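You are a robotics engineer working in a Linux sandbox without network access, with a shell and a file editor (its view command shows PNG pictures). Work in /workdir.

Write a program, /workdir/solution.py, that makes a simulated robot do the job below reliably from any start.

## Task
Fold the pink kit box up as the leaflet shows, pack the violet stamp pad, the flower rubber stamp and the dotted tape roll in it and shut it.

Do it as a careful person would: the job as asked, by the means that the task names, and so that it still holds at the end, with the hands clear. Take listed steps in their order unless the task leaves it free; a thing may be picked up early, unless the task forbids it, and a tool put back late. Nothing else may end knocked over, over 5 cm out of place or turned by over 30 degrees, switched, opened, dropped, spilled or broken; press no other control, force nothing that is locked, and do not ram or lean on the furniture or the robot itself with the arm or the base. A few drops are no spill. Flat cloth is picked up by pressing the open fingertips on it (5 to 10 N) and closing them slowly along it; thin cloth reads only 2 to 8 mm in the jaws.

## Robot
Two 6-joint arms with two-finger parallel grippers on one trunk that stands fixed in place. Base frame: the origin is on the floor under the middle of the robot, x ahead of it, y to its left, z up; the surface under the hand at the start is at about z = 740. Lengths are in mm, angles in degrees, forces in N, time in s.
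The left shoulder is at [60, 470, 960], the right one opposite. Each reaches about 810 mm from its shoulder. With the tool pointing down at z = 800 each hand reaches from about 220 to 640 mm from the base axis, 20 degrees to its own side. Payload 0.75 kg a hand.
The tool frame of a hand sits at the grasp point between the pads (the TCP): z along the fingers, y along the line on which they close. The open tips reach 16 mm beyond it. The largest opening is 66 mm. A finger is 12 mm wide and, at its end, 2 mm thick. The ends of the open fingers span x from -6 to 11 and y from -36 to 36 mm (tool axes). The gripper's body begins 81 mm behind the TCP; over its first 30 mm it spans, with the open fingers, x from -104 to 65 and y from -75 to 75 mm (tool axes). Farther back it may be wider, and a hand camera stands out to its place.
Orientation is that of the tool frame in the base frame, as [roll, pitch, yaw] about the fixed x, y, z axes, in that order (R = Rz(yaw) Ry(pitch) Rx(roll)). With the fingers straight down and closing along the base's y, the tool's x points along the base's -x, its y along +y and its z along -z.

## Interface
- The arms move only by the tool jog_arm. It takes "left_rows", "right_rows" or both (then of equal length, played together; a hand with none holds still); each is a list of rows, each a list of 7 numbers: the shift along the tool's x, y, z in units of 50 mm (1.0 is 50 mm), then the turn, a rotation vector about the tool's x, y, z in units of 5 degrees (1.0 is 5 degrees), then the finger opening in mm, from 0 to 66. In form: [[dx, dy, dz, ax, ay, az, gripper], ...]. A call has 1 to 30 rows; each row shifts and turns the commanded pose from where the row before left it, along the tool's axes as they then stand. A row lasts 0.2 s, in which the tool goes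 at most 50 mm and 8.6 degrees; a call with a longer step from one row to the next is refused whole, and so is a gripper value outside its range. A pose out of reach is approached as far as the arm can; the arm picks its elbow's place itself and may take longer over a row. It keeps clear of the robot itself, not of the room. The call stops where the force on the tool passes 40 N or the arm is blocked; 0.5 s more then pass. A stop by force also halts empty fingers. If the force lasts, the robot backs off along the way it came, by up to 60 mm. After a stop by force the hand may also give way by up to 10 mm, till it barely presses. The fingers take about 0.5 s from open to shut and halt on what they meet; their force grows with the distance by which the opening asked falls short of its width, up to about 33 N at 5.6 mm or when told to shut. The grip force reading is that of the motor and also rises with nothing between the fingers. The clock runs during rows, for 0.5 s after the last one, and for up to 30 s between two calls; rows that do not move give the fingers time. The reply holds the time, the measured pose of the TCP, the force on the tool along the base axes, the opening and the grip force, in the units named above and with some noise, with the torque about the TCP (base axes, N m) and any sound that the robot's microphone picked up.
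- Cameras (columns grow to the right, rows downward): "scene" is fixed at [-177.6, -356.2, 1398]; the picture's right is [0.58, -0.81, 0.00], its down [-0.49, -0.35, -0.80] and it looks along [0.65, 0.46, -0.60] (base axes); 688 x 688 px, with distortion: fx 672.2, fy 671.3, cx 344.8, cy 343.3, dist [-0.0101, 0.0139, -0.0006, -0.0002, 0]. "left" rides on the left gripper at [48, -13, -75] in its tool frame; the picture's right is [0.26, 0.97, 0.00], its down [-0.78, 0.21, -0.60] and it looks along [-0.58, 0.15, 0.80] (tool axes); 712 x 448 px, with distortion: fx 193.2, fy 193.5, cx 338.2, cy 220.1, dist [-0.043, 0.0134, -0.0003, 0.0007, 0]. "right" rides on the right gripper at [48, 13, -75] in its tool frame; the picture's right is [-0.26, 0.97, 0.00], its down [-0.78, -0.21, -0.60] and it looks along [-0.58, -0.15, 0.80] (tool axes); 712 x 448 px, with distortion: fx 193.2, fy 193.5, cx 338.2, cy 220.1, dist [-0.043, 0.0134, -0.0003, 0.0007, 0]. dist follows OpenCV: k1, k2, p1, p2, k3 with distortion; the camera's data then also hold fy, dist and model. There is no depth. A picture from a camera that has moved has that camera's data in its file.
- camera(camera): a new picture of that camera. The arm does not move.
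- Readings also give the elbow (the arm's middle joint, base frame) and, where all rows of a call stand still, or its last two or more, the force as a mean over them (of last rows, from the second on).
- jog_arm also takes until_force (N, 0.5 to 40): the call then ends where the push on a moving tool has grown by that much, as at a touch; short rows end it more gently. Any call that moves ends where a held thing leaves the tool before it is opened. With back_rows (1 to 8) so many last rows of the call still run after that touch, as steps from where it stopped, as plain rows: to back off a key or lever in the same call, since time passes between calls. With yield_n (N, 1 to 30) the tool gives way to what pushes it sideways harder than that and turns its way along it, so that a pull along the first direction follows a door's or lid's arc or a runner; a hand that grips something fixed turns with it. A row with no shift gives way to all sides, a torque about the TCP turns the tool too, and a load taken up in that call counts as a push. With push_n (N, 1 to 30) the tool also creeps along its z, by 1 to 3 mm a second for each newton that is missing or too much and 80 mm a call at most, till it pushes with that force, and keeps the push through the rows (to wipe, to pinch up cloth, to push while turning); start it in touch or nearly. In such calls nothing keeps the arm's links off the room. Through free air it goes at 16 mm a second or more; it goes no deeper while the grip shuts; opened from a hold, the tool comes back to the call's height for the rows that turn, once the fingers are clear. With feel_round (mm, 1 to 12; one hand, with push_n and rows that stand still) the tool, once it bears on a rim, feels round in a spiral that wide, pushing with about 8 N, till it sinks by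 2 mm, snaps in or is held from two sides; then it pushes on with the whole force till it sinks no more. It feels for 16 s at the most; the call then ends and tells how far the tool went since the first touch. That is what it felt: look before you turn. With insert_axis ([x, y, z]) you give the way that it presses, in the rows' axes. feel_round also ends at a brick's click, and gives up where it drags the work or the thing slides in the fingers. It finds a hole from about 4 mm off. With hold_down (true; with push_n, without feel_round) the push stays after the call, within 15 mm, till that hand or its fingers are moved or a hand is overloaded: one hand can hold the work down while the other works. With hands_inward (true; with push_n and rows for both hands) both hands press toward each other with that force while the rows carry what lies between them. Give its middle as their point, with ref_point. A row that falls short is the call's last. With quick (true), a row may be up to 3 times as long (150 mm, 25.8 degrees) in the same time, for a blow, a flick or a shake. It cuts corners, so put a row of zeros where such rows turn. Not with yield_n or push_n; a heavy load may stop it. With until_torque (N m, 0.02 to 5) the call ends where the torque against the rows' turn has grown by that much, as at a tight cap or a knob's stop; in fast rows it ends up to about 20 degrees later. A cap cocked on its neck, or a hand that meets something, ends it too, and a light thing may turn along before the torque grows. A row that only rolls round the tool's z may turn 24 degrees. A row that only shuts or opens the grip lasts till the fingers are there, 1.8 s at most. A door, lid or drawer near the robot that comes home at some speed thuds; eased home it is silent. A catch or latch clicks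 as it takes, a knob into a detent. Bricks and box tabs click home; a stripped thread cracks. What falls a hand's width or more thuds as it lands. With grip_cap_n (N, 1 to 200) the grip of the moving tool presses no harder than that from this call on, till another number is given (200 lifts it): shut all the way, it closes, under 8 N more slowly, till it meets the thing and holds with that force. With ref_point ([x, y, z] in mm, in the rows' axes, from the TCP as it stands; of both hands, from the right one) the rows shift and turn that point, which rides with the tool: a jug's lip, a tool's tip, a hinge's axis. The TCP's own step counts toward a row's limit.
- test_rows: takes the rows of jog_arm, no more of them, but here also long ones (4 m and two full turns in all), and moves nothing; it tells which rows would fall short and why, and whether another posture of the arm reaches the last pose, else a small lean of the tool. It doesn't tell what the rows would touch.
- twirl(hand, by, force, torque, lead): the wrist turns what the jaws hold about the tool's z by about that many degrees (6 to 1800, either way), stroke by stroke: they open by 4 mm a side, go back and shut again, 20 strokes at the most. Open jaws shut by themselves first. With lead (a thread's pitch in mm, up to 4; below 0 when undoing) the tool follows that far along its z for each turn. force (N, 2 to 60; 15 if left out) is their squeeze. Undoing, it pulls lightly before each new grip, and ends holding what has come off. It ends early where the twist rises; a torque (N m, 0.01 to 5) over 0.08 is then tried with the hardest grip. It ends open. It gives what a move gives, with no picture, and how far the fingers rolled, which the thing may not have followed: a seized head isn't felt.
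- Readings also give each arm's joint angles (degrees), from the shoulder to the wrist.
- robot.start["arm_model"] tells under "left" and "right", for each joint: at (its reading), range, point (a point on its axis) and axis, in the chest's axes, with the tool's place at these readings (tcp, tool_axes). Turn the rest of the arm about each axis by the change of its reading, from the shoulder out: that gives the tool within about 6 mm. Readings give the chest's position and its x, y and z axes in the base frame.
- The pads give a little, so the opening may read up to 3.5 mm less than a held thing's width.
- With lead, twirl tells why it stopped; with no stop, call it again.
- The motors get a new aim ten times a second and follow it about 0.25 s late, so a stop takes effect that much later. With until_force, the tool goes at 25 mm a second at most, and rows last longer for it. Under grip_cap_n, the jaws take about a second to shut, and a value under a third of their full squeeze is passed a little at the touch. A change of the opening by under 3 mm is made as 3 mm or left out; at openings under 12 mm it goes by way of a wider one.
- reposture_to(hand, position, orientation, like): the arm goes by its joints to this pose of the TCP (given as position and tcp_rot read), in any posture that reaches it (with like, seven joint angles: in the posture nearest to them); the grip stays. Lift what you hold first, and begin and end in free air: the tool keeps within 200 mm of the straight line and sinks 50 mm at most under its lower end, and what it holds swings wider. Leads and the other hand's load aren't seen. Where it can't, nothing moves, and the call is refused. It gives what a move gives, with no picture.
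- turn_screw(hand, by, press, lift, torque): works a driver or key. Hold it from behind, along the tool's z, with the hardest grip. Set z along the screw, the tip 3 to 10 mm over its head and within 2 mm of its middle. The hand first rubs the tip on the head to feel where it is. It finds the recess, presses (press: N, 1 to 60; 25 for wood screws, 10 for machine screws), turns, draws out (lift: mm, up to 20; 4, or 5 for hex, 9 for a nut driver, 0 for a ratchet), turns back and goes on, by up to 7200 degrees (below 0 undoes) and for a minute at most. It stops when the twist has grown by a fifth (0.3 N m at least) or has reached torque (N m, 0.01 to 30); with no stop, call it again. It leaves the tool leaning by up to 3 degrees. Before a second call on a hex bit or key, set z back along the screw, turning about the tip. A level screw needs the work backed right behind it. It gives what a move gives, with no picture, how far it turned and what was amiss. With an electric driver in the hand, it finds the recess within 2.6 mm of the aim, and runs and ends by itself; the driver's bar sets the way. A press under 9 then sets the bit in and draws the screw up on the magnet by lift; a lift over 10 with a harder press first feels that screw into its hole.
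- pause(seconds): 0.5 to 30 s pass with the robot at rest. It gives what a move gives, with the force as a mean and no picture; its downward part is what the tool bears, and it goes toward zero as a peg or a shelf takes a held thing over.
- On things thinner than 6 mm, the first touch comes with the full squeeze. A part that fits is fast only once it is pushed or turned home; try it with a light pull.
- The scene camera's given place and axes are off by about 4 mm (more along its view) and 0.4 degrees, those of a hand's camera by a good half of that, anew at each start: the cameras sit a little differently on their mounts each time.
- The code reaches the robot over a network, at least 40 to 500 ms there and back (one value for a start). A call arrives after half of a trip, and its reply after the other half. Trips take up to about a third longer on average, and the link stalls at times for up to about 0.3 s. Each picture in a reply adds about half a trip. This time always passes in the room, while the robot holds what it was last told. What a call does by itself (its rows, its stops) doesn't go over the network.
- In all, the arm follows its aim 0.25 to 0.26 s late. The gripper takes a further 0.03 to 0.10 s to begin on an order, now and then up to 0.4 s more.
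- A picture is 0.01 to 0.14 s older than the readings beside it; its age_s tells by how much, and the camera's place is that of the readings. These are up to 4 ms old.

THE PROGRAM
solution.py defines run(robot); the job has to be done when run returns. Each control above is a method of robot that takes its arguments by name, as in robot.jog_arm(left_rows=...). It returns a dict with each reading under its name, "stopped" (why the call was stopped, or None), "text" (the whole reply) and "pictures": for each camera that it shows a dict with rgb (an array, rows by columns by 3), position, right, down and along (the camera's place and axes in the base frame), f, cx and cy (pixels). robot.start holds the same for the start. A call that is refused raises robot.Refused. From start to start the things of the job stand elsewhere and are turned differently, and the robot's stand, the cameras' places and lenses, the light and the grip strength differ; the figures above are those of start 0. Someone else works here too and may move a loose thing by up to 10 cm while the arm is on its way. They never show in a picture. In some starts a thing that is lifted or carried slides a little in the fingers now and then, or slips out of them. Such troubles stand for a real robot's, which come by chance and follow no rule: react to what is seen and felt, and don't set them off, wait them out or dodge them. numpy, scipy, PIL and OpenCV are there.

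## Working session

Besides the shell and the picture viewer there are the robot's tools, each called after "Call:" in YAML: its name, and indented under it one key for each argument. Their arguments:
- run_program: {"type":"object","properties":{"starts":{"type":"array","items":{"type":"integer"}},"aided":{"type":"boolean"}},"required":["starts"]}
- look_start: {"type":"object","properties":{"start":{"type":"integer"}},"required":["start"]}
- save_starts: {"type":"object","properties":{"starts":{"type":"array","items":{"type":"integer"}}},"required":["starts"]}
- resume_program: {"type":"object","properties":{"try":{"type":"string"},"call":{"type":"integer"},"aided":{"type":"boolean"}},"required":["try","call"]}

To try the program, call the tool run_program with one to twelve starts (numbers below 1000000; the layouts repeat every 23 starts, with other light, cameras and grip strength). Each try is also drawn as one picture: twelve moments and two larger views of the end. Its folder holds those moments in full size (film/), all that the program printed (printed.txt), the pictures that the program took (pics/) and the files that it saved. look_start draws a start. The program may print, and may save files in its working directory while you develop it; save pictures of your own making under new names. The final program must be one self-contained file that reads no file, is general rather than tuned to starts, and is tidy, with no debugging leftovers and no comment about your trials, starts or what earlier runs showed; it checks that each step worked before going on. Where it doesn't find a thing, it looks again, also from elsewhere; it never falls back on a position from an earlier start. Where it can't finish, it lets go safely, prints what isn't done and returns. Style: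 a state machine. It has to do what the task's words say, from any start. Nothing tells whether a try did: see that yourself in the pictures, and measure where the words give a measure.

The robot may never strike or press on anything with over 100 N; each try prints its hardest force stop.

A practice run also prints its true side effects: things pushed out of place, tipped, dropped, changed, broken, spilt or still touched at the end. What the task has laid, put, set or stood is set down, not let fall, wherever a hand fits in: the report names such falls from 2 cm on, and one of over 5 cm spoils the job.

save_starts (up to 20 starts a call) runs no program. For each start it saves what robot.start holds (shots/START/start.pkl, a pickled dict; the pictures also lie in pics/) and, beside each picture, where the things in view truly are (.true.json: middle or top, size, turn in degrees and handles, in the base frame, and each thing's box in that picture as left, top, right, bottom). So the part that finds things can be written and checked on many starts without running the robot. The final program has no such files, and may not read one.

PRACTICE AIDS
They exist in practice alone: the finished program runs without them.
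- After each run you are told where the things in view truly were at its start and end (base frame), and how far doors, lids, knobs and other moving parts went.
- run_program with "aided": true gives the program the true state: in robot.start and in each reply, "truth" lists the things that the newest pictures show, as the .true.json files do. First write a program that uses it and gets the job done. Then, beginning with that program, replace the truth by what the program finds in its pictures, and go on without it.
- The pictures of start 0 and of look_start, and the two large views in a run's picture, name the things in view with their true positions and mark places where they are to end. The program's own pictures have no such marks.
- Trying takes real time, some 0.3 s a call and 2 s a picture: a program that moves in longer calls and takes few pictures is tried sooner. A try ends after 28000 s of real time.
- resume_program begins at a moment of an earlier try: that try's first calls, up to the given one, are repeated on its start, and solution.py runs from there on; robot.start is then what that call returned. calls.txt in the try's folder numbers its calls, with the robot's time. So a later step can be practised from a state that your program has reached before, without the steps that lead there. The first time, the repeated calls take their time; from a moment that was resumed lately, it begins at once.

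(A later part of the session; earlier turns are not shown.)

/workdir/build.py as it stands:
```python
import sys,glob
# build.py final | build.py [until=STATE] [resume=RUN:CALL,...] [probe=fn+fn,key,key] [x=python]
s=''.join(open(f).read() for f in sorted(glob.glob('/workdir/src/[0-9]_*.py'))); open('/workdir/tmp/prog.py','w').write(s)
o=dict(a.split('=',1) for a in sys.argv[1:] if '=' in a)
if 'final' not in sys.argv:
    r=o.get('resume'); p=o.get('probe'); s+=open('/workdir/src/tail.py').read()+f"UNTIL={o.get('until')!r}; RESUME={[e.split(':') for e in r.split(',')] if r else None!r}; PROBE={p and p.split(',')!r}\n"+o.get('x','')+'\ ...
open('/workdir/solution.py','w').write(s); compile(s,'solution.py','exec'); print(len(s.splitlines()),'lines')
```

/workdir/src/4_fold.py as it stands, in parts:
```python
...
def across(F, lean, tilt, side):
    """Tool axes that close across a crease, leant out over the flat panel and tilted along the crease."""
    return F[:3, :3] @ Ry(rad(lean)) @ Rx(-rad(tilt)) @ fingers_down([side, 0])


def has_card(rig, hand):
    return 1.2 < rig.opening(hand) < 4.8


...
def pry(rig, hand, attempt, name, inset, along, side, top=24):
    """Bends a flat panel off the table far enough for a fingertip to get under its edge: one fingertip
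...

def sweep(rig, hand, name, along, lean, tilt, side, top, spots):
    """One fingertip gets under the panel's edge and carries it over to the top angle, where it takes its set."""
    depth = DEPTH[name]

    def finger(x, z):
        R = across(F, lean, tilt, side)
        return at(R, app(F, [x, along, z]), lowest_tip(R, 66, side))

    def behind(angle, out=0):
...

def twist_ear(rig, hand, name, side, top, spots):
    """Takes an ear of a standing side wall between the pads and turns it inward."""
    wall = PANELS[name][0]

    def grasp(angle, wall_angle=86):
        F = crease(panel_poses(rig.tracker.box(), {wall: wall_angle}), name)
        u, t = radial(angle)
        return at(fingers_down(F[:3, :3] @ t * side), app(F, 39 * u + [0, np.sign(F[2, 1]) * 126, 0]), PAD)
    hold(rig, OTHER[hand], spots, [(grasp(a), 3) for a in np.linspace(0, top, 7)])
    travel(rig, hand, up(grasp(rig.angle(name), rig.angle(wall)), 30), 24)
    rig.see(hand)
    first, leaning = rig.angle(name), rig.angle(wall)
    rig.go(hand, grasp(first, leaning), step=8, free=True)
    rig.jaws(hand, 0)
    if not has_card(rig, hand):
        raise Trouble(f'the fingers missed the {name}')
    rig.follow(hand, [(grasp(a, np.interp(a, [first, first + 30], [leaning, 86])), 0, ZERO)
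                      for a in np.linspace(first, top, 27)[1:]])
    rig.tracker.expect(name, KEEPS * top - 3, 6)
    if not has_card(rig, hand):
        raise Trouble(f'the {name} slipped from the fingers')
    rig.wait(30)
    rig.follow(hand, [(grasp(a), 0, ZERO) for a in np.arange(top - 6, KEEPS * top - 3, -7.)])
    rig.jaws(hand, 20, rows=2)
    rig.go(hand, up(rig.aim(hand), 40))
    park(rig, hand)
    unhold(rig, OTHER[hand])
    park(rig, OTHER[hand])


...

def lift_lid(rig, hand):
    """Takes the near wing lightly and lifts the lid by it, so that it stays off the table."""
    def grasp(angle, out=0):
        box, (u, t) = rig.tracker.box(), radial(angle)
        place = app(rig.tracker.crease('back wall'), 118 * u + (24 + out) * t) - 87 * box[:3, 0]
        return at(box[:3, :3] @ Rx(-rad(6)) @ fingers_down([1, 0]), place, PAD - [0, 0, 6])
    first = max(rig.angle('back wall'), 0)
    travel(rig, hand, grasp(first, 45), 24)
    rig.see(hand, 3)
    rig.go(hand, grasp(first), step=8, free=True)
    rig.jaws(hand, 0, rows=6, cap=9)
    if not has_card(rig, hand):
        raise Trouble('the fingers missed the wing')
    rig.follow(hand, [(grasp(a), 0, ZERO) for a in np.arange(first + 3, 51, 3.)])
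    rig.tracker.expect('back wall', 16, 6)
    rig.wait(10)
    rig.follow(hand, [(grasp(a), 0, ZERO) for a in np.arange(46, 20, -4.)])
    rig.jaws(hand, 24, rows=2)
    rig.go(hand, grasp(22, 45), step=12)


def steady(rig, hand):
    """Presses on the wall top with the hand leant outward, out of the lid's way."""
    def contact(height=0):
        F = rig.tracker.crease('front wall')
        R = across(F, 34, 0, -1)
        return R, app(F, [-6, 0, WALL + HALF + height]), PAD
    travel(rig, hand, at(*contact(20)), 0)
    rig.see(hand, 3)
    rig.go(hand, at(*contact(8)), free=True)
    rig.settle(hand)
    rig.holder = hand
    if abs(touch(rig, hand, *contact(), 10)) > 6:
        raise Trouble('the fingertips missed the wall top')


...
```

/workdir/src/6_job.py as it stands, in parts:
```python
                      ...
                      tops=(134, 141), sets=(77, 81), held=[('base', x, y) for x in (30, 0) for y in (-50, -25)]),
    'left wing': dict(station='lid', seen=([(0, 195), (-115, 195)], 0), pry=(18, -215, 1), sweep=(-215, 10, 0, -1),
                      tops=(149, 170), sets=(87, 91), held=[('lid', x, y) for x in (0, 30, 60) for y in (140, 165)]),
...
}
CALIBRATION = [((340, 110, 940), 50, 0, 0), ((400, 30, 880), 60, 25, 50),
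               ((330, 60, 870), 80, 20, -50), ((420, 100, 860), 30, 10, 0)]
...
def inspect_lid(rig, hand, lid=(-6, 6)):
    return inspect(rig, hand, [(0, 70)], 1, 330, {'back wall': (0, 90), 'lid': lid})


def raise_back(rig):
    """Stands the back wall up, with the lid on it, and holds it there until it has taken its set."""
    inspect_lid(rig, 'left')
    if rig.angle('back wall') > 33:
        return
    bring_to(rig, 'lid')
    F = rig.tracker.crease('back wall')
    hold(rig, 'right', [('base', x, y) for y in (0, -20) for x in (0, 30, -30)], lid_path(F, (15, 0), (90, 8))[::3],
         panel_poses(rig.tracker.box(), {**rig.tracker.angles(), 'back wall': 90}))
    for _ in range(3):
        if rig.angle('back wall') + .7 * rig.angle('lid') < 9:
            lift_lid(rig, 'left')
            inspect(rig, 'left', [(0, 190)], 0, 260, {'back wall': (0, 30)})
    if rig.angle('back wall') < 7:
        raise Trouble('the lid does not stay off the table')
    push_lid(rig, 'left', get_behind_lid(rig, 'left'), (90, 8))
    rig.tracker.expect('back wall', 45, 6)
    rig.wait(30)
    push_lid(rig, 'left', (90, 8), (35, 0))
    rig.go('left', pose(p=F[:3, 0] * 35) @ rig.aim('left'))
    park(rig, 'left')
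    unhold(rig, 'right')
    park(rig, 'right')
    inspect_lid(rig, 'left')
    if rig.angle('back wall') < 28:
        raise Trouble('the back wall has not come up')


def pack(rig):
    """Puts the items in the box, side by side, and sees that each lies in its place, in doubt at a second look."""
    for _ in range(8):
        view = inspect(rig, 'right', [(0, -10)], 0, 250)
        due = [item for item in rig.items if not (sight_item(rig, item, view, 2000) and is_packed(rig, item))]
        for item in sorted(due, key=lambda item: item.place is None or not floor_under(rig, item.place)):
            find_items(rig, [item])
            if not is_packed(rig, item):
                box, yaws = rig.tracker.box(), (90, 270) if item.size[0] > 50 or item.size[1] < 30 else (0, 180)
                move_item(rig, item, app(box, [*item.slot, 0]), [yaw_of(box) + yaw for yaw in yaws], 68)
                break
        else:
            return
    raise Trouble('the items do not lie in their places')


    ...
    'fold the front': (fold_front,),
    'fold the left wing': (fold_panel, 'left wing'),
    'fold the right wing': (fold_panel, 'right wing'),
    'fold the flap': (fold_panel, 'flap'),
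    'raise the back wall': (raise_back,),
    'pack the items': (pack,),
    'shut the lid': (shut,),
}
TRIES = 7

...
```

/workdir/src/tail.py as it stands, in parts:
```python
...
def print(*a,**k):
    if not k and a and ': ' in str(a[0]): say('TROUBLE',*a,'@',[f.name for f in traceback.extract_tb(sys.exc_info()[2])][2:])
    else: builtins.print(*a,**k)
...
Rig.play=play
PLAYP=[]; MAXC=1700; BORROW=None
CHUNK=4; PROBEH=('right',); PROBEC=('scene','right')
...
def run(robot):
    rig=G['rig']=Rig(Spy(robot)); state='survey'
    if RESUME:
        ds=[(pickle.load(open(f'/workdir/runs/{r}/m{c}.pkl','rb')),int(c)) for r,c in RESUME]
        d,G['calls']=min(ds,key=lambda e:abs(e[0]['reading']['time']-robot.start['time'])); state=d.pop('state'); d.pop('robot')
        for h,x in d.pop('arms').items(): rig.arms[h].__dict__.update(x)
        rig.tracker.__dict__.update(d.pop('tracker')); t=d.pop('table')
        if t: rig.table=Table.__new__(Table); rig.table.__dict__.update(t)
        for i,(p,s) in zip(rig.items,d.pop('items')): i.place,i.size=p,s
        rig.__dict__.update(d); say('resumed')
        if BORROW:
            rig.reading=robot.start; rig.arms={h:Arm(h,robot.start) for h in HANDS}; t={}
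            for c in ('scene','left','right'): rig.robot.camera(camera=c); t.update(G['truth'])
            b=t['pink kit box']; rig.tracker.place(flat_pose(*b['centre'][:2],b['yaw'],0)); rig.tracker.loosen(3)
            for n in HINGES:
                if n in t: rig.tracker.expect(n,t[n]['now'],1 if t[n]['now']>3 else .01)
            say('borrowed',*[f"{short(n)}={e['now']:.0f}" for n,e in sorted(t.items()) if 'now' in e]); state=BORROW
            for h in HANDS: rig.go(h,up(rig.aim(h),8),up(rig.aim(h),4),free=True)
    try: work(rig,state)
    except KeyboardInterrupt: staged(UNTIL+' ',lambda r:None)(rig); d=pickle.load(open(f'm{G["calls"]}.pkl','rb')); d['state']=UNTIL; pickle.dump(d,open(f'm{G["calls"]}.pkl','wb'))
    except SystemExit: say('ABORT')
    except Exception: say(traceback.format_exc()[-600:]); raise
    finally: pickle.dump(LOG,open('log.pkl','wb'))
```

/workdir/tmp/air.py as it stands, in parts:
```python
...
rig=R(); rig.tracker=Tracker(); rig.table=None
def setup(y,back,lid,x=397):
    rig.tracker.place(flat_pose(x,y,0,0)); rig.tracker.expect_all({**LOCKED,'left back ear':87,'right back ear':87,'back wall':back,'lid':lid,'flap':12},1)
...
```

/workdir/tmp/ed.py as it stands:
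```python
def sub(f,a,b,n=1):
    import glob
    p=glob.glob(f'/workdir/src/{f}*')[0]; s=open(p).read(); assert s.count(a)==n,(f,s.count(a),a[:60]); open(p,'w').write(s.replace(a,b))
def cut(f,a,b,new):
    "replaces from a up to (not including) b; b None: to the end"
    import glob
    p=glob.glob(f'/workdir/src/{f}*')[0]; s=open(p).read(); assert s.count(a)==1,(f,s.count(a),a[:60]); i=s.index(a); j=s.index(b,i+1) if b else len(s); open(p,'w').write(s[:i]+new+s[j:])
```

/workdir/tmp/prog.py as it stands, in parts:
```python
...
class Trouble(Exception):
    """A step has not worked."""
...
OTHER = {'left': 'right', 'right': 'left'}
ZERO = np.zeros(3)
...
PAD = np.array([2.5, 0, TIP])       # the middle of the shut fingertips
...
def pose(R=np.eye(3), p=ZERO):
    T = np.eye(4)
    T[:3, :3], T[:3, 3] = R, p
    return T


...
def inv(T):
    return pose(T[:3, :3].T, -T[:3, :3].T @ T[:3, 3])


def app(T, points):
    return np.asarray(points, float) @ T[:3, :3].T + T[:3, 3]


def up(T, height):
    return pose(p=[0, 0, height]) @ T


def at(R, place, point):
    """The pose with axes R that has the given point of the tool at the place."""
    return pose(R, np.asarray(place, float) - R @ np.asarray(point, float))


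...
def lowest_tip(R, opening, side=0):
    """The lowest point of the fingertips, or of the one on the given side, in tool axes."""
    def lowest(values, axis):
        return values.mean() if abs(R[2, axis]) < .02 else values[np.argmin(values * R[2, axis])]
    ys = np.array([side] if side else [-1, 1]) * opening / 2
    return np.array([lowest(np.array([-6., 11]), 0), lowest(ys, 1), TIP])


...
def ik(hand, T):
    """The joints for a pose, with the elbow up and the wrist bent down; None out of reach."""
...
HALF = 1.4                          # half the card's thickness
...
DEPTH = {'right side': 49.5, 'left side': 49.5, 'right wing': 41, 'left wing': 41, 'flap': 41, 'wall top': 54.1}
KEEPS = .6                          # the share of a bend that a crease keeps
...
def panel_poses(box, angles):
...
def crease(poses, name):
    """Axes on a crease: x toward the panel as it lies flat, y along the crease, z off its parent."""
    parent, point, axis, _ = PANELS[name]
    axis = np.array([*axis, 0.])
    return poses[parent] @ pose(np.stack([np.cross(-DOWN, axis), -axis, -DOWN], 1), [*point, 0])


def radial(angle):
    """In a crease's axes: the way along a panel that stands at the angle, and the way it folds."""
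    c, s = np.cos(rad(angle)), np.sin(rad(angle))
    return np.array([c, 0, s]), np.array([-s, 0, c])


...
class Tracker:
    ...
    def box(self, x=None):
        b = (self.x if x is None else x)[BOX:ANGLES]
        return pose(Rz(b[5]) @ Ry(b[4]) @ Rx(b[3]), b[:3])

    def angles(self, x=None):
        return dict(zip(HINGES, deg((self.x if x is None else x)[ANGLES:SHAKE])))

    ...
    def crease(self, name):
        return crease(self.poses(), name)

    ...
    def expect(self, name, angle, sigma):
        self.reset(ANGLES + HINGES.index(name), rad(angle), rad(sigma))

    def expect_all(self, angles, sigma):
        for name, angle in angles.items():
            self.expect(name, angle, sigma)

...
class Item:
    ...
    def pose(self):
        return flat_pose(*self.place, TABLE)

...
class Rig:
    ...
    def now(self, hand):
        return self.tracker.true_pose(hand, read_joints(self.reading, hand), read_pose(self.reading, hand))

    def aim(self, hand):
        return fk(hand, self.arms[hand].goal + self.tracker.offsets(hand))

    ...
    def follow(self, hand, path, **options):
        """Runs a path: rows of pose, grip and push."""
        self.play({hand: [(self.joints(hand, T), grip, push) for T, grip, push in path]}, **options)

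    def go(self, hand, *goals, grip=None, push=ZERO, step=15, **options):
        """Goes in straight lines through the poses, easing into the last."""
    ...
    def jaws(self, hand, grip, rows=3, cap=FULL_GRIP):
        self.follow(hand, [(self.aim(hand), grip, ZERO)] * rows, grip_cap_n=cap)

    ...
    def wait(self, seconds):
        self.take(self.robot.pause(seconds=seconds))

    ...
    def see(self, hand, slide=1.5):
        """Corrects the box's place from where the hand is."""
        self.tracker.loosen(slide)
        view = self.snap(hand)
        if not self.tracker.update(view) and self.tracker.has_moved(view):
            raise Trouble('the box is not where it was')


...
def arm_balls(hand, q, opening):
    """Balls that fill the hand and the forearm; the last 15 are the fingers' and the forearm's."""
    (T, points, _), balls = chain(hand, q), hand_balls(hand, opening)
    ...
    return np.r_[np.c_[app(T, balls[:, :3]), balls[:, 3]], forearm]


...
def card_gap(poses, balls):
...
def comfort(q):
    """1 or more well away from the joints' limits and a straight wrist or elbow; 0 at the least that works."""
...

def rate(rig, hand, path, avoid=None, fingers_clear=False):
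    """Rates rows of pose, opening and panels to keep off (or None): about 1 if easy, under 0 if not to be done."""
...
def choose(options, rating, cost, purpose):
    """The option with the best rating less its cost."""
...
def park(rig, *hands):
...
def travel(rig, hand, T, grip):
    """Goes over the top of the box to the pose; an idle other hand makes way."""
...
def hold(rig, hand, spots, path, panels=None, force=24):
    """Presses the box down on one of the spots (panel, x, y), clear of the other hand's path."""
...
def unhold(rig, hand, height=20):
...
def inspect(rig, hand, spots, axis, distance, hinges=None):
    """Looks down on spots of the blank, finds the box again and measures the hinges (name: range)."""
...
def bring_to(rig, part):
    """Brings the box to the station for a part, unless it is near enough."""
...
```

```bash
cd /workdir/tmp; cat > e.py <<'E'
from ed import *
cut('4_','def sweep(','def twist_ear','''def far_edge(rig, name):
    """The distance and the angle, as seen from a panel's crease, of the far edge of all that it carries."""
    last = 'flap' if name == 'back wall' else name
    x, _, z = app(inv(rig.tracker.crease(name)) @ rig.tracker.crease(last), DEPTH[last] * radial(rig.angle(last))[0])
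    return np.hypot(x, z), deg(np.arctan2(max(z, 5.7), x))


def sweep(rig, hand, name, along, lean, tilt, side, top, spots):
    """One fingertip gets under the panel's edge and carries it over to the top angle, where it takes its set."""
    def finger(x, z):
        R = across(F, lean, tilt, side)
        return at(R, app(F, [x, along, z]), lowest_tip(R, 66, side))

    def behind(angle, out=0):
        overlap = np.interp(angle, [min(first, 49), 50, 90], [np.clip(depth * np.sin(rad(first)) - 3, 1, 11), 11, 14])
        u, t = radial(angle)
        x, _, z = depth * u - HALF * t - overlap * radial(max(angle, 84.3 - lean))[0]
        return finger(x + out, z)

    def pushing(angle):
        u, t = radial(angle)
        push = 4 * t * min((angle - first + 10) / 35, 1) - 5 * u * np.clip((75 - angle) / 30, 0, 1)
        return behind(angle), 66, F[:3, :3] @ push * min(50 / depth, 1)

    def reached():
        x, _, z = app(inv(F) @ rig.now(hand), lowest_tip(across(F, lean, tilt, side), 66, side))
        return deg(np.arctan2(z, x)) % 360
    F, (depth, first) = rig.tracker.crease(name), far_edge(rig, name)
    hold(rig, OTHER[hand], spots, [(behind(a), 66) for a in np.linspace(first, top, 5)],
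         panel_poses(rig.tracker.box(), {**rig.tracker.angles(), name: top}))
    x, _, z = depth * radial(first)[0]
    travel(rig, hand, finger(x + 13, z + 18), 66)
    rig.see(hand)
    F, (depth, first) = rig.tracker.crease(name), far_edge(rig, name)
    x, _, z = depth * radial(first)[0]
    rig.go(hand, finger(x + 13, max(z, 16)), finger(x + 13, max(z - 13, 3)), step=8, free=True)
    angle, step = top - 10, min(450 / depth, 4)
    rig.follow(hand, [(behind(first, out), 66, ZERO) for out in (9, 5, 2, 0)]
               + [pushing(a) for a in [*np.arange(first + .75 * step, angle - 2, step), angle]])
    rig.tracker.expect(name, KEEPS * top, 6)
    rig.wait(3)
    while reached() < top - 1.5 and angle < top + 14:
        angle += np.clip(.7 * (top - reached()), 2, 6)
        rig.follow(hand, [pushing(angle)])
        rig.wait(2)
    rig.wait(30)
    rig.follow(hand, [(behind(a), 66, ZERO) for a in np.arange(top - 5, KEEPS * top - 25, -2 * step)])
    rig.go(hand, up(rig.aim(hand), 60), step=20)
    park(rig, hand)
    unhold(rig, OTHER[hand])
    park(rig, OTHER[hand])


def twist_on_lid(rig, hand, name, grips, top):
    """Takes a wing or the flap of the raised lid between the pads and turns it inward. The grips to choose from are
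    the distance from the crease, the place along it, and the hand's tilt along it at first and at the top angle."""
    def grasp(angle, reach, along, tilt, last_tilt, side):
        R = across(F, 90 - angle, np.interp(angle, [70, 140], [tilt, last_tilt]), side)
        return at(R, app(F, reach * radial(angle)[0] + [0, along, 0]), PAD)

    def rating(*grip):
        path = [(grasp(a, *grip), 3, poses) for a in np.linspace(first, top, 13)]
        return rate(rig, hand, path + [(grasp(a, *grip) @ clear, 30, None) for a in (first, KEEPS * top)])
    F, first, poses, clear = rig.tracker.crease(name), rig.angle(name), rig.tracker.poses(), pose(p=[0, 0, -40])
    grip = choose([(*grip, side) for grip in grips for side in (1, -1)], rating,
                  lambda *grip: grips.index(grip[:4]) / 20, 'take the ' + name)
    hold(rig, OTHER[hand], FLOOR_SPOTS, [(grasp(a, *grip), 30) for a in np.linspace(first, top, 7)])
    travel(rig, hand, grasp(first, *grip) @ clear, 30)
    rig.see(hand)
    F, first = rig.tracker.crease(name), rig.angle(name)
    rig.go(hand, grasp(first, *grip), step=8, free=True)
    rig.jaws(hand, 0)
    if not has_card(rig, hand):
        raise Trouble(f'the fingers missed the {name}')
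    for part in np.array_split(np.linspace(first, top, 30)[1:], 6):
        rig.follow(hand, [(grasp(a, *grip), 0, ZERO) for a in part])
    rig.tracker.expect(name, KEEPS * top, 6)
    rig.wait(30)
    rig.follow(hand, [(grasp(a, *grip), 0, ZERO) for a in np.arange(top - 6, KEEPS * top - 3, -7.)])
    rig.jaws(hand, 24, rows=2)
    rig.go(hand, rig.aim(hand) @ clear)
    park(rig, hand)
    unhold(rig, OTHER[hand])
    park(rig, OTHER[hand])


''')
sub('4_','''def far_edge(''','''FLOOR_SPOTS = [('base', x, y) for y in (0, -20) for x in (0, 30, -30)]      # where the finished tray is held


def far_edge(''')
cut('4_','def lift_lid','def steady','')
cut('6_',"    'left wing': dict(station","CALIBRATION",'''}
# For the wings and the flap: the spot that each is seen from, its grips, the angles that it is taken to at first and
# at most, and its least and wanted set.
TWISTS = {
    'left wing': dict(seen=(-70, 150), grips=[(27, -221, -90, -68)], tops=(149, 158), sets=(85, 91)),
    'right wing': dict(seen=(70, 150), grips=[(27, 221, 90, 68)], tops=(149, 158), sets=(85, 91)),
    'flap': dict(seen=(0, 170), grips=[(24, y, t, t) for t in (55, 45, 65) for y in (30, 0)], tops=(120, 135), sets=(62, 73)),
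}
''')
cut('6_','def raise_back','def pack(','''def raise_back(rig):
    """Stands the back wall up, with the lid on it, and holds it there until it has taken its set."""
    for attempt in range(8):
        inspect_lid(rig, 'left')
        if rig.angle('back wall') > 33:
            return
        flat = rig.angle('back wall') + .7 * rig.angle('lid') < 5
        if flat:
            rig.tracker.expect_all({'back wall': 0, 'lid': 0}, .01)
            inspect(rig, 'left', [(0, 165), (0, 280)], 1, 220, {'flap': (0, 60)})
            bring_to(rig, 'lid')
        if flat and rig.angle('flap') < 9:
            pry(rig, 'left', attempt, 'flap', 18, 0, 1)
        else:
            sweep(rig, 'left', 'back wall', 0, 35, 0, 1, 99, FLOOR_SPOTS)
    raise Trouble('the back wall does not stay up')


def fold_on_lid(rig, name):
    """Folds a wing or the flap of the raised lid until it stays at its angle."""
    way, top = TWISTS[name], None
    (first, most), (least, wanted) = way['tops'], way['sets']
    for _ in range(5):
        inspect_lid(rig, 'left')
        inspect(rig, 'left', [way['seen']], 1, 330, {name: (0, 105)})
        angle = rig.angle(name)
        if angle >= least or top == most and angle > least - 7:
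            return
        top = min(top + (wanted - angle) / KEEPS, most) if top and angle > 50 else first
        twist_on_lid(rig, 'left', name, way['grips'], top)
    raise Trouble(f'the {name} does not stay in')


''')
sub('6_',"""    'fold the left wing': (fold_panel, 'left wing'),
    'fold the right wing': (fold_panel, 'right wing'),
    'fold the flap': (fold_panel, 'flap'),
    'raise the back wall': (raise_back,),
""","""    'raise the back wall': (raise_back,),
    'fold the left wing': (fold_on_lid, 'left wing'),
    'fold the right wing': (fold_on_lid, 'right wing'),
    'fold the flap': (fold_on_lid, 'flap'),
""")
sub('tail',"        if BORROW:\n","        state=STATE or state\n        if BORROW:\n")
sub('tail',"BORROW=None","BORROW=None; STATE=None")
E
python3 e.py; cd ..; python3 build.py resume=067_start108:483 "until=fold the left wing" "x=STATE='raise the back wall'; PLAYP=[('sweep','back wall,lid,flap')]; MAXC=640"; ls runs/067_start108 | head; grep -n "^48[0-5]" runs/067_start108/calls.txt | cut -c1-150
```

```text
2155 lines
c0004.jpg
c0006.jpg
c0008.jpg
c0010.jpg
c0012.jpg
c0014.jpg
c0017.jpg
c0019.jpg
c0022.jpg
c0024.jpg
480:480 1149.2 s camera
481:481 1152.1 s jog_arm
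482:482 1152.3 s camera
483:483 1156.9 s jog_arm
```

Call:
resume_program:
  try: "067_start108"
  call: 483
  aided: true

```text
start 108: the program ran to its end; ended at 1316 s after 69 calls; force stops 0; side effects: none; picture: runs/072_start108/film.png
truly, at the start (base frame, mm): pink kit box middle [395.0, 46.0, 741.0], turned 10.0 degrees; violet stamp pad middle [396.0, -212.0, 748.0], turned 149.0 degrees; pink kit box inside top [394.0, 48.0, 743.0], turned 10.0 degrees; flower rubber stamp middle [362.0, -319.0, 749.0], turned 25.0 degrees; dotted tape roll middle [560.0, -146.0, 749.0], turned -110.0 degrees; pink kit box left side middle [280.0, 25.0, 741.0], turned to -0.0 degrees (shut 90.0, open 0.0); pink kit box back wall middle [377.0, 141.0, 741.0], turned to -0.0 degrees (shut 90.0, open 0.0); pink kit box left back ear middle [263.0, 119.0, 741.0], turned to 0.0 degrees (shut 90.0, open 0.0); pink kit box front wall middle [412.0, -49.0, 741.0], turned to -0.0 degrees (shut 90.0, open 0.0); pink kit box left front ear middle [298.0, -71.0, 741.0], turned to -0.0 degrees (shut 90.0, open 0.0); pink kit box wall top middle [417.0, -76.0, 741.0], turned to -0.0 degrees (shut 90.0, open 0.0); pink kit box right side middle [509.0, 67.0, 741.0], turned to 0.0 degrees (shut 90.0, open 0.0); pink kit box inner wall middle [422.0, -103.0, 741.0], turned to -0.0 degrees (shut 90.0, open 0.0); pink kit box right back ear middle [491.0, 161.0, 741.0], turned to 0.0 degrees (shut 90.0, open 0.0); pink kit box lid middle [361.0, 230.0, 741.0], turned to -0.0 degrees (shut 90.0, open 0.0); pink kit box left lid wing middle [257.0, 214.0, 741.0], turned to 0.0 degrees (shut 90.0, open 0.0)
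truly, at the end (base frame, mm): pink kit box middle [394.0, -60.0, 741.0], turned -4.0 degrees; violet stamp pad middle [520.0, -310.0, 748.0], turned 46.0 degrees; pink kit box inside top [394.0, -59.0, 743.0], turned -4.0 degrees; flower rubber stamp middle [585.0, -373.0, 749.0], turned -89.0 degrees; dotted tape roll middle [560.0, -146.0, 749.0], turned -110.0 degrees; pink kit box lid flap middle [410.0, 151.0, 885.0], turned to 19.9 degrees (shut 90.0, open 0.0); pink kit box lid middle [405.0, 94.0, 821.0], turned to 0.5 degrees (shut 90.0, open 0.0); pink kit box left lid wing middle [300.0, 105.0, 824.0], turned to 0.1 degrees (shut 90.0, open 0.0); pink kit box right lid wing middle [511.0, 89.0, 824.0], turned to 0.1 degrees (shut 90.0, open 0.0); pink kit box left back ear middle [335.0, 13.0, 766.0], turned to 88.0 degrees (shut 90.0, open 0.0); pink kit box back wall middle [400.0, 29.0, 758.0], turned to 43.4 degrees (shut 90.0, open 0.0); pink kit box right back ear middle [463.0, 4.0, 767.0], turned to 87.7 degrees (shut 90.0, open 0.0); pink kit box left side middle [302.0, -53.0, 766.0], turned to 90.0 degrees (shut 90.0, open 0.0); pink kit box wall top middle [389.0, -129.0, 791.0], turned to 80.3 degrees (shut 90.0, open 0.0); pink kit box right side middle [485.0, -67.0, 766.0], turned to 88.7 degrees (shut 90.0, open 0.0); pink kit box inner wall middle [389.0, -125.0, 768.0], turned to 98.7 degrees (shut 90.0, open 0.0)
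truly, parts that move: pink kit box left side turns from 90 (shut) to 0 (open) degrees: -0 at the start, -0 to 136.5 on the way, 90 at the end; pink kit box back wall turns from 90 (shut) to 0 (open) degrees: -0 at the start, -0.8 to 88.5 on the way, 43.4 at the end; pink kit box left back ear turns from 90 (shut) to 0 (open) degrees: 0 at the start, -4.1 to 147.2 on the way, 88 at the end; pink kit box front wall turns from 90 (shut) to 0 (open) degrees: -0 at the start, -0.1 to 90.6 on the way, 89.5 at the end; pink kit box left front ear turns from 90 (shut) to 0 (open) degrees: -0 at the start, -4.1 to 146.6 on the way, 89.6 at the end; pink kit box wall top turns from 90 (shut) to 0 (open) degrees: -0 at the start, -0.1 to 97.4 on the way, 80.3 at the end; pink kit box right side turns from 90 (shut) to 0 (open) degrees: 0 at the start, 0 to 138.4 on the way, 88.7 at the end; pink kit box inner wall turns from 90 (shut) to 0 (open) degrees: -0 at the start, -0 to 108.6 on the way, 98.7 at the end
```

```bash
cd /workdir; cut -c1-150 runs/072_start108/dev.txt
```

```text
483 resumed
483 == raise the back wall 0
485  insp [393, -53, -3]  bw 2/-0.0 l -2/-0.0
489  insp [393, -53, -3]  f 1/0.1
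507  pry
510  insp [393, -57, -3]  bw 1/-0.0 l -1/0.0
514  insp [393, -56, -3]  f 17/15.6
527  Q sweep bw=0 f=16 l=-0 [394, -60] l:F[-4, 1, 4]m[2, 0, 1]
530  Q sweep bw=76 f=23 l=12 [394, -60] l:F[-9, 11, -3]m[1, 3, -3]
533  Q sweep bw=83 f=23 l=10 [394, -60] l:F[-9, 11, -2]m[1, 3, -4]
536  Q sweep bw=88 f=22 l=10 [394, -60] l:F[-8, 11, -1]m[1, 3, -4]
540  Q sweep bw=44 f=20 l=0 [394, -60] l:F[2, -2, 4]m[-1, 0, -1]
542  Q sweep bw=44 f=20 [394, -60] l:F[0, 0, -6]m[-1, 2, -1]
546  Q sweep bw=43 l=0 [394, -60] r:F[1, -2, -4]m[2, 3, 2]
548  Q sweep bw=43 l=0 [394, -60] r:F[7, 7, -6]m[-1, 1, -1]
550  sweep 99
552  insp [392, -56, -3]  bw 42/43.4 l 2/0.5
552 == fold the left wing  1316
```

```bash
cd /workdir; python3 build.py resume=067_start108:483 "until=pack the items" "x=STATE='raise the back wall'; PLAYP=[('twist_on_lid','back wall,lid,flap,wing')]; MAXC=800"
```

```text
2155 lines
```

Call:
resume_program:
  try: "067_start108"
  call: 483
  aided: true

```text
start 108: the program ran to its end; ended at 1624 s after 196 calls; force stops 0; side effects: none; picture: runs/073_start108/film.png
truly, at the start (base frame, mm): pink kit box middle [395.0, 46.0, 741.0], turned 10.0 degrees; violet stamp pad middle [396.0, -212.0, 748.0], turned 149.0 degrees; pink kit box inside top [394.0, 48.0, 743.0], turned 10.0 degrees; flower rubber stamp middle [362.0, -319.0, 749.0], turned 25.0 degrees; dotted tape roll middle [560.0, -146.0, 749.0], turned -110.0 degrees; pink kit box left side middle [280.0, 25.0, 741.0], turned to -0.0 degrees (shut 90.0, open 0.0); pink kit box back wall middle [377.0, 141.0, 741.0], turned to -0.0 degrees (shut 90.0, open 0.0); pink kit box left back ear middle [263.0, 119.0, 741.0], turned to 0.0 degrees (shut 90.0, open 0.0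); pink kit box front wall middle [412.0, -49.0, 741.0], turned to -0.0 degrees (shut 90.0, open 0.0); pink kit box left front ear middle [298.0, -71.0, 741.0], turned to -0.0 degrees (shut 90.0, open 0.0); pink kit box wall top middle [417.0, -76.0, 741.0], turned to -0.0 degrees (shut 90.0, open 0.0); pink kit box right side middle [509.0, 67.0, 741.0], turned to 0.0 degrees (shut 90.0, open 0.0); pink kit box inner wall middle [422.0, -103.0, 741.0], turned to -0.0 degrees (shut 90.0, open 0.0); pink kit box right back ear middle [491.0, 161.0, 741.0], turned to 0.0 degrees (shut 90.0, open 0.0); pink kit box lid middle [361.0, 230.0, 741.0], turned to -0.0 degrees (shut 90.0, open 0.0); pink kit box left lid wing middle [257.0, 214.0, 741.0], turned to 0.0 degrees (shut 90.0, open 0.0)
truly, at the end (base frame, mm): pink kit box middle [391.0, -62.0, 741.0], turned -4.0 degrees; violet stamp pad middle [520.0, -310.0, 748.0], turned 46.0 degrees; pink kit box inside top [391.0, -60.0, 743.0], turned -4.0 degrees; flower rubber stamp middle [585.0, -373.0, 749.0], turned -89.0 degrees; pink kit box lid flap middle [405.0, 160.0, 876.0], turned to -2.6 degrees (shut 90.0, open 0.0); red swatch pad middle [345.0, 530.0, 752.0], turned -90.0 degrees; spine bar middle [401.0, 530.0, 751.0], turned -90.0 degrees; purple swatch pad middle [469.0, 530.0, 752.0], turned -90.0 degrees; slatted paper rest middle [460.0, 530.0, 744.0], turned -90.0 degrees; pink kit box left lid wing middle [312.0, 90.0, 835.0], turned to 87.3 degrees (shut 90.0, open 0.0); pink kit box wall top middle [387.0, -131.0, 791.0], turned to 80.3 degrees (shut 90.0, open 0.0); pink kit box left front ear middle [325.0, -127.0, 766.0], turned to 89.6 degrees (shut 90.0, open 0.0); pink kit box lid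 middle [401.0, 94.0, 820.0], turned to -1.8 degrees (shut 90.0, open 0.0); pink kit box front wall middle [387.0, -134.0, 766.0], turned to 89.5 degrees (shut 90.0, open 0.0); pink kit box inner wall middle [387.0, -127.0, 768.0], turned to 98.7 degrees (shut 90.0, open 0.0); orange swatch pad middle [547.0, 530.0, 752.0], turned -90.0 degrees
truly, parts that move: pink kit box left side turns from 90 (shut) to 0 (open) degrees: -0 at the start, -0 to 90 on the way, 89.9 at the end; pink kit box back wall turns from 90 (shut) to 0 (open) degrees: -0 at the start, -0 to 88.4 on the way, 43.5 at the end; pink kit box left back ear turns from 90 (shut) to 0 (open) degrees: 0 at the start, 0 to 89.5 on the way, 88 at the end; pink kit box front wall turns from 90 (shut) to 0 (open) degrees: -0 at the start, -0 to 89.5 on the way, 89.5 at the end; pink kit box left front ear turns from 90 (shut) to 0 (open) degrees: -0 at the start, -0 to 89.6 on the way, 89.6 at the end; pink kit box wall top turns from 90 (shut) to 0 (open) degrees: -0 at the start, -0 to 80.3 on the way, 80.3 at the end; pink kit box right side turns from 90 (shut) to 0 (open) degrees: 0 at the start, 0 to 88.7 on the way, 88.7 at the end; pink kit box inner wall turns from 90 (shut) to 0 (open) degrees: -0 at the start, -0 to 98.7 on the way, 98.7 at the end
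Not done: fold the flap, pack the items, shut the lid
```

```bash
cd /workdir; cut -c1-130 runs/073_start108/dev.txt | sed -n '8,$p'
```

```text
542  sweep 99
544  insp [389, -60, -3]  bw 42/43.3 l 2/0.5
544 == fold the left wing 1313
546  insp [390, -60, -3]  bw 43/43.3 l 2/0.5
548  insp [390, -59, -3]  lw -2/0.1
561  Q twist_on_lid bw=43 f=19 lw=0 l=0 [391, -63] l:F[-4, 5, 2]m[0, -1, 0]
563  Q twist_on_lid bw=44 f=19 lw=-0 l=-0 [391, -63] l:F[10, -8, -2]m[1, 0, -1]
565  Q twist_on_lid bw=43 f=19 lw=24 l=1 [391, -63] l:F[1, -3, -10]m[0, 0, -2]
567  Q twist_on_lid bw=44 f=17 lw=49 l=-0 [391, -63] l:F[-4, 2, 0]m[0, 0, -1]
569  Q twist_on_lid bw=42 f=4 lw=75 l=3 [391, -63] l:F[2, 0, -7]m[0, -2, 0]
571  Q twist_on_lid bw=42 f=2 lw=101 l=3 [391, -63] l:F[-4, 2, -1]m[-1, -2, 0]
573  Q twist_on_lid bw=42 f=-5 lw=127 l=3 [391, -63] l:F[-7, 4, 3]m[-1, -1, -1]
575  Q twist_on_lid bw=42 f=-17 lw=145 l=0 [391, -63] l:F[-9, 7, 4]m[-2, 1, -2]
578  Q twist_on_lid bw=46 f=-2 lw=87 l=-8 [391, -64] l:F[6, -4, -4]m[1, 5, -5]
580  Q twist_on_lid bw=44 f=-2 lw=87 l=-2 [391, -64] l:F[4, -4, -4]m[0, 4, -2]
582  Q twist_on_lid bw=44 f=-2 lw=87 l=-2 [391, -64] l:F[5, -6, -4]m[-3, 0, -3]
586  Q twist_on_lid bw=43 lw=87 l=-2 rw=0 [390, -64] r:F[-2, -1, -3]m[3, 3, 4]
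588  Q twist_on_lid bw=43 lw=87 l=-2 rw=0 [390, -64] r:F[6, 9, -6]m[3, 4, 3]
592  insp [390, -59, -2]  bw 44/43.4 l -3/-1.5
594  insp [390, -59, -2]  lw 90/87.3
594 == fold the right wing 1420
596  insp [391, -60, -2]  bw 45/43.4 l -4/-1.5
598  insp [387, -53, -3]  rw 2/0.1
611  Q twist_on_lid bw=43 f=-2 rw=0 [391, -63] l:F[-9, 4, 3]m[-1, 1, 0]
613  Q twist_on_lid bw=43 f=-2 rw=0 [391, -63] l:F[-12, 6, 4]m[-1, -1, 1]
615  Q twist_on_lid bw=42 f=-2 rw=24 [391, -63] l:F[12, -3, -5]m[0, 1, -1]
617  Q twist_on_lid bw=42 f=-2 rw=50 [391, -63] l:F[12, -4, -4]m[1, 2, -2]
619  Q twist_on_lid bw=42 f=-2 rw=76 [391, -63] l:F[0, 0, -5]m[1, -1, -1]
621  Q twist_on_lid bw=40 f=-2 rw=103 [391, -63] l:F[14, -8, -4]m[1, -3, 0]
623  Q twist_on_lid bw=40 f=-7 l=3 rw=128 [391, -63] l:F[12, -7, -4]m[2, 1, -1]
625  Q twist_on_lid bw=42 f=-17 l=-1 rw=148 [391, -63] l:F[12, -7, -5]m[2, 3, -2]
628  Q twist_on_lid bw=46 f=-3 rw=87 [391, -62] l:F[-13, 9, 3]m[-1, 5, -3]
630  Q twist_on_lid bw=44 f=-3 rw=87 [391, -62] l:F[-9, 5, 2]m[1, 3, -1]
632  Q twist_on_lid bw=44 f=-3 rw=87 [391, -62] l:F[11, -6, -3]m[-1, -1, -1]
636  Q twist_on_lid bw=44 l=-2 rw=87 [391, -62] r:F[-1, -2, -3]m[4, 3, 4]
638  Q twist_on_lid bw=44 l=-2 rw=87 [391, -62] r:F[5, 9, -6]m[4, 4, 4]
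642  insp [390, -56, -2]  bw 43/43.5 l -1/-1.8
644  insp [390, -54, -2]  rw 88/87.2
644 == fold the flap 1530
646  insp [391, -55, -2]  bw 43/43.5 l -1/-1.8
648  insp [391, -55, -2]  f -2/-2.6
648 TROUBLE fold the flap: there is no way to take the flap @ ['fold_on_lid', 'twist_on_lid', 'choose', 'choose']
649 == fold the flap 1542
651  insp [390, -55, -2]  bw 43/43.5 l -1/-1.8
653  insp [391, -55, -2]  f -2/-2.6
653 TROUBLE fold the flap: there is no way to take the flap @ ['fold_on_lid', 'twist_on_lid', 'choose', 'choose']
654 == fold the flap 1555
656  insp [391, -55, -2]  bw 43/43.5 l -1/-1.8
658  insp [391, -55, -2]  f -3/-2.6
658 TROUBLE fold the flap: there is no way to take the flap @ ['fold_on_lid', 'twist_on_lid', 'choose', 'choose']
659 == fold the flap 1569
661  insp [390, -55, -2]  bw 43/43.5 l -0/-1.8
663  insp [391, -55, -2]  f -2/-2.6
663 TROUBLE fold the flap: there is no way to take the flap @ ['fold_on_lid', 'twist_on_lid', 'choose', 'choose']
664 == fold the flap 1583
666  insp [390, -55, -2]  bw 43/43.5 l -1/-1.8
668  insp [390, -55, -2]  f -2/-2.6
668 TROUBLE fold the flap: there is no way to take the flap @ ['fold_on_lid', 'twist_on_lid', 'choose', 'choose']
669 == fold the flap 1596
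671  insp [392, -55, -1]  bw 43/43.5 l -1/-1.8
673  insp [391, -55, -2]  f -2/-2.6
673 TROUBLE fold the flap: there is no way to take the flap @ ['fold_on_lid', 'twist_on_lid', 'choose', 'choose']
674 == fold the flap 1610
676  insp [392, -55, -1]  bw 44/43.5 l -2/-1.8
678  insp [391, -55, -2]  f -2/-2.6
678 TROUBLE fold the flap: there is no way to take the flap @ ['fold_on_lid', 'twist_on_lid', 'choose', 'choose']
```

```bash
cd /workdir/tmp; cat > air3.py <<'E'
from air import *
import sys
for x,y,back in (391,-55,43),(397,-82,45),(410,-110,47):
  setup(y,back,-1,x); rig.tracker.expect_all({'left wing':88,'right wing':88,'flap':0},1); print('box',x,y)
  poses=rig.tracker.poses(); F=rig.tracker.crease('flap')
  for tilt in -60,-45,-30,-15,0,15,30,45,60,75:
    s=''
    for side in 1,-1:
      s+='  |'+' '.join('%4.1f'%max(-9,rate(rig,'left',[(at(across(F,90-a,tilt,side),app(F,24*radial(a)[0]),PAD),3,poses)])) for a in range(0,121,15))
    print('  %3d'%tilt,s, np.round(across(F,30,tilt,1)[:,2],1))
E
python3 air3.py
```

```text
box 391 -55
  -60   | 0.4  0.2 -1.4 -9.0 -9.0 -9.0 -9.0 -9.0 -9.0  |-1.6  0.1 -1.4 -2.6 -9.0 -9.0 -9.0 -9.0 -9.0 [-0.9  0.1 -0.5]
  -45   | 1.1  1.1  1.1  0.5 -9.0 -9.0 -9.0 -9.0 -9.0  |-1.2 -1.4  0.7  0.5 -2.3 -9.0 -9.0 -9.0 -9.0 [-0.7  0.1 -0.7]
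  -30   | 1.1  1.1  1.1  1.1  0.8 -9.0 -9.0 -9.0 -9.0  | 0.1 -1.5  0.6  1.1  0.8 -9.0 -9.0 -9.0 -9.0 [-0.5  0.2 -0.8]
  -15   | 1.1  1.1  1.1  1.1  1.1  0.6 -9.0 -9.0 -9.0  | 0.5 -1.6  0.7  1.1  1.1  0.7 -9.0 -9.0 -9.0 [-0.3  0.2 -0.9]
    0   | 1.1  1.1  1.1  1.1  1.1  1.1  0.4 -9.0 -9.0  | 1.0 -1.6  1.1  1.1  1.1  1.1  0.5 -9.0 -9.0 [ 0.   0.2 -1. ]
   15   | 1.1  0.9  1.1  1.1  1.1  1.1  1.1  0.5 -9.0  | 1.1 -1.5  1.1  1.1  1.1  1.1  1.1  0.5 -2.4 [ 0.3  0.2 -0.9]
   30   |-1.7 -1.8  0.7  1.1  1.1  1.1  1.1  1.1  0.8  |-1.8 -1.8  0.7  1.1  1.1  1.1  1.1  1.1  0.9 [ 0.5  0.2 -0.8]
   45   |-2.6 -1.6  1.1  1.1  1.1  1.0  0.8  0.5 -0.8  |-2.5 -1.0  1.1  1.1  1.1  1.1  1.1  1.1 -0.8 [ 0.7  0.1 -0.7]
   60   |-1.6 -1.2  0.6  1.1  0.8  0.7  0.7  0.0 -0.7  |-1.5  0.2  0.9  1.1  1.1  1.1  1.1 -0.0 -0.7 [ 0.9  0.1 -0.5]
   75   | 0.2  0.1 -1.2  0.6  0.6  0.5  0.5 -0.0 -0.2  | 0.2  0.4  0.7  0.8  0.6  0.5  0.5 -0.0 -0.2 [ 1.   0.1 -0.3]
box 397 -82
  -60   | 0.2 -1.3 -9.0 -9.0 -9.0 -9.0 -9.0 -9.0 -9.0  |-1.4 -1.3 -9.0 -9.0 -9.0 -9.0 -9.0 -9.0 -9.0 [-0.9  0.1 -0.5]
  -45   | 1.1  1.1  0.8 -9.0 -9.0 -9.0 -9.0 -9.0 -9.0  |-1.7  0.2  0.8 -1.8 -9.0 -9.0 -9.0 -9.0 -9.0 [-0.7  0.2 -0.7]
  -30   | 1.1  1.1  1.1  0.9 -9.0 -9.0 -9.0 -9.0 -9.0  |-1.4 -1.1  1.0  1.0 -9.0 -9.0 -9.0 -9.0 -9.0 [-0.5  0.2 -0.8]
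  -15   | 1.1  1.1  1.1  1.1  0.7 -9.0 -9.0 -9.0 -9.0  |-1.1 -1.1  1.1  1.1  0.8 -9.0 -9.0 -9.0 -9.0 [-0.3  0.2 -0.9]
    0   | 1.1  1.1  1.1  1.1  1.1  0.5 -9.0 -9.0 -9.0  | 0.4 -1.0  1.1  1.1  1.1  0.6 -9.0 -9.0 -9.0 [ 0.   0.2 -1. ]
   15   | 1.0  1.0  1.1  1.1  1.1  1.1  0.5 -9.0 -9.0  | 1.0  0.6  1.1  1.1  1.1  1.1  0.6 -9.0 -9.0 [ 0.3  0.2 -0.9]
   30   |-1.8 -1.4  1.1  1.1  1.1  1.1  1.1  0.8 -1.9  |-1.9 -1.4  1.1  1.1  1.1  1.1  1.1  0.9 -1.6 [ 0.5  0.2 -0.8]
   45   |-2.1  0.2  1.1  1.1  1.1  1.0  0.8  0.5 -0.8  |-2.1  0.7  1.1  1.1  1.1  1.1  1.1  1.1 -0.8 [ 0.7  0.2 -0.7]
   60   |-1.3 -1.7  1.1  1.1  0.8  0.7  0.7  0.0 -0.7  |-1.2  0.5  1.1  1.1  1.1  1.1  1.1 -0.0 -0.7 [ 0.9  0.1 -0.5]
   75   | 0.3 -1.5  0.3  0.6  0.6  0.5  0.5 -0.0 -0.2  | 0.3  0.6  0.9  0.8  0.6  0.5  0.5 -0.0 -0.2 [ 1.   0.1 -0.3]
box 410 -110
  -60   |-9.0 -9.0 -9.0 -9.0 -9.0 -9.0 -9.0 -9.0 -9.0  |-9.0 -9.0 -9.0 -9.0 -9.0 -9.0 -9.0 -9.0 -9.0 [-0.9  0.1 -0.5]
  -45   | 1.1  0.5 -9.0 -9.0 -9.0 -9.0 -9.0 -9.0 -9.0  |-1.4  0.6 -9.0 -9.0 -9.0 -9.0 -9.0 -9.0 -9.0 [-0.7  0.2 -0.7]
  -30   | 1.1  1.1  0.8 -9.0 -9.0 -9.0 -9.0 -9.0 -9.0  |-1.7  0.5  0.9 -9.0 -9.0 -9.0 -9.0 -9.0 -9.0 [-0.5  0.2 -0.8]
  -15   | 1.1  1.1  1.1  0.8 -9.0 -9.0 -9.0 -9.0 -9.0  |-1.6  0.4  1.1  0.9 -9.0 -9.0 -9.0 -9.0 -9.0 [-0.3  0.3 -0.9]
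    0   | 1.1  1.1  1.1  1.1  0.5 -9.0 -9.0 -9.0 -9.0  |-1.3  0.6  1.1  1.1  0.6 -9.0 -9.0 -9.0 -9.0 [ 0.   0.3 -1. ]
   15   | 0.9  1.1  1.1  1.1  1.1  0.3 -9.0 -9.0 -9.0  | 0.4  1.1  1.1  1.1  1.1  0.4 -9.0 -9.0 -9.0 [ 0.3  0.3 -0.9]
   30   |-1.7  0.2  1.1  1.1  1.1  1.1  0.4 -9.0 -9.0  |-1.9  0.1  1.1  1.1  1.1  1.1  0.6 -9.0 -9.0 [ 0.5  0.2 -0.8]
   45   |-1.6  0.8  1.1  1.1  1.1  1.0  0.8  0.5 -1.4  |-1.6  0.8  1.1  1.1  1.1  1.1  1.1  1.1 -1.2 [ 0.7  0.2 -0.7]
   60   | 0.1 -1.0  1.1  1.1  0.8  0.7  0.7  0.0 -0.7  | 0.1  0.8  1.1  1.1  1.1  1.1  1.1  0.0 -0.7 [ 0.9  0.1 -0.5]
   75   | 0.4 -1.5  0.6  0.6  0.6  0.5  0.5 -0.0 -0.2  | 0.5  0.8  1.0  0.8  0.6  0.5  0.5 -0.0 -0.2 [ 1.   0.1 -0.2]
```

```bash
cd /workdir/tmp; cat > air3.py <<'E'
from air import *
import sys
for x,y,back in (391,-55,43),(397,-82,45),(410,-110,47),(425,-100,43):
  setup(y,back,-1,x); rig.tracker.expect_all({'left wing':88,'right wing':88,'flap':0},1); print('box',x,y)
  poses=rig.tracker.poses(); F=rig.tracker.crease('flap'); wing={'left wing':poses['left wing'],'lid':poses['lid']}
  for along in -30,0,30,50:
    s=''
    for tilt in 35,42,50,58,66,75:
      T=at(across(F,90-120,tilt,-1),app(F,24*radial(120)[0]+[0,along,0]),PAD); q=ik('left',T)
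      if q is None: s+='   none      '; continue
      b=arm_balls('left',q,3); s+='  %4.1f %3d %3d'%(comfort(q),card_gap(wing,b[:-15]),card_gap(wing,b[-15:]))
    print('  %3d'%along,s)
E
python3 air3.py
```

```text
box 391 -55
  -30    0.9  12  27   1.5   5  24   2.0  -2  20   1.9  -6  16   1.6 -13   9   1.3 -12   0
    0    1.3   9  27   1.7  -2  21   2.2  -7  10   2.0  -2   0   1.8  -7  -5   1.4   0 -10
   30    1.2  11   0   1.8  14  -5   2.3  11 -11   2.1  15 -11   1.9  22  -9   1.5  30 -13
   50    1.1  22  -2   1.7  23  -1   2.2  27  -4   2.2  34  -6   2.0  42  -8   1.6  50  -9
box 397 -82
  -30   -0.4  12  27   0.5   5  24   1.2  -2  20   1.8  -6  16   1.7 -13   9   1.3 -12   0
    0    0.1   9  27   0.9  -2  21   1.5  -7  10   2.0  -2   0   1.8  -7  -5   1.4   0 -10
   30    0.5  11   0   1.1  14  -5   1.7  11 -11   2.1  15 -11   1.9  22  -9   1.5  30 -13
   50    0.6  22  -2   1.2  23  -1   1.8  27  -4   2.2  34  -6   1.9  42  -8   1.6  50  -9
box 410 -110
  -30    none         none         0.1  -2  20   0.9  -6  16   1.5 -13   9   1.3 -12   0
    0    none        -0.7  -2  21   0.5  -7  10   1.2  -2   0   1.7  -7  -5   1.4   0 -10
   30    none        -0.2  14  -5   0.7  11 -11   1.4  15 -11   1.8  22  -9   1.5  30 -13
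   50   -1.2  22  -2   0.1  23  -1   0.9  27  -4   1.5  34  -6   1.9  42  -8   1.6  50  -9
box 425 -100
  -30    none        -0.4   5  24   0.6  -2  20   1.3  -6  16   1.6 -13   9   1.3 -12   0
    0   -1.3   9  27   0.2  -2  21   1.0  -7  10   1.5  -2   0   1.7  -7  -5   1.4   0 -10
   30   -0.3  11   0   0.6  14  -5   1.2  11 -11   1.7  15 -11   1.8  22  -9   1.5  30 -13
   50    0.0  22  -2   0.8  23  -1   1.4  27  -4   1.9  34  -6   1.9  42  -8   1.5  50  -9
```

```bash
cd /workdir/tmp; sed -i 's/24\*radial(120)/31*radial(118)/; s/90-120/90-118/; s/for along in -30,0,30,50/for along in -45,-30,-15,0,60/; s/for tilt in 35,42,50,58,66,75/for tilt in 35,40,45,50,55,60/' air3.py; python3 air3.py
```

```text
box 391 -55
  -45    0.7  11  34   1.2   4  32   1.6  -1  30   1.9  -8  27   2.0  -7  25   1.8 -14  22
  -30    0.9  20  34   1.4  12  32   1.7   7  30   2.0   4  27   2.1  -2  25   1.9  -8  22
  -15    1.1  26  34   1.5  17  32   1.8   8  30   2.1   0  27   2.1  -8  21   1.9 -13  15
    0    1.3  17  31   1.6   9  26   2.0   2  22   2.2  -2  16   2.1  -2   9   2.0   1   2
   60    1.1  35  -5   1.5  36  -7   1.8  38  -6   2.2  41  -4   2.3  44  -6   2.2  48  -8
box 397 -82
  -45   -1.2  11  34  -0.0   4  32   0.6  -1  30   1.1  -8  27   1.5  -7  25   1.8 -14  22
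  -30   -0.6  20  34   0.2  12  32   0.8   7  30   1.2   4  27   1.6  -2  25   1.9  -8  22
  -15   -0.2  26  34   0.5  17  32   1.0   8  30   1.4   0  27   1.7  -8  21   1.9 -13  15
    0    0.1  17  31   0.7   9  26   1.1   2  22   1.5  -2  16   1.8  -2   9   2.0   1   2
   60    0.5  35  -5   1.0  36  -7   1.4  38  -6   1.8  41  -4   2.1  44  -6   2.2  48  -8
box 410 -110
  -45    none         none         none        -0.3  -8  27   0.4  -7  25   0.9 -14  22
  -30    none         none        -1.1   7  30  -0.0   4  27   0.6  -2  25   1.0  -8  22
  -15    none         none        -0.6   8  30   0.2   0  27   0.7  -8  21   1.2 -13  15
    0    none         none        -0.3   2  22   0.4  -2  16   0.9  -2   9   1.3   1   2
   60   -1.4  35  -5  -0.2  36  -7   0.4  38  -6   0.9  41  -4   1.3  44  -6   1.6  48  -8
box 425 -100
  -45    none         none        -0.4  -1  30   0.4  -8  27   0.9  -7  25   1.3 -14  22
  -30    none        -1.2  12  32  -0.0   7  30   0.6   4  27   1.0  -2  25   1.4  -8  22
  -15    none        -0.6  17  32   0.2   8  30   0.8   0  27   1.2  -8  21   1.5 -13  15
    0    none        -0.2   9  26   0.5   2  22   0.9  -2  16   1.3  -2   9   1.7   1   2
   60    0.1  35  -5   0.7  36  -7   1.1  38  -6   1.4  41  -4   1.8  44  -6   2.0  48  -8
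```

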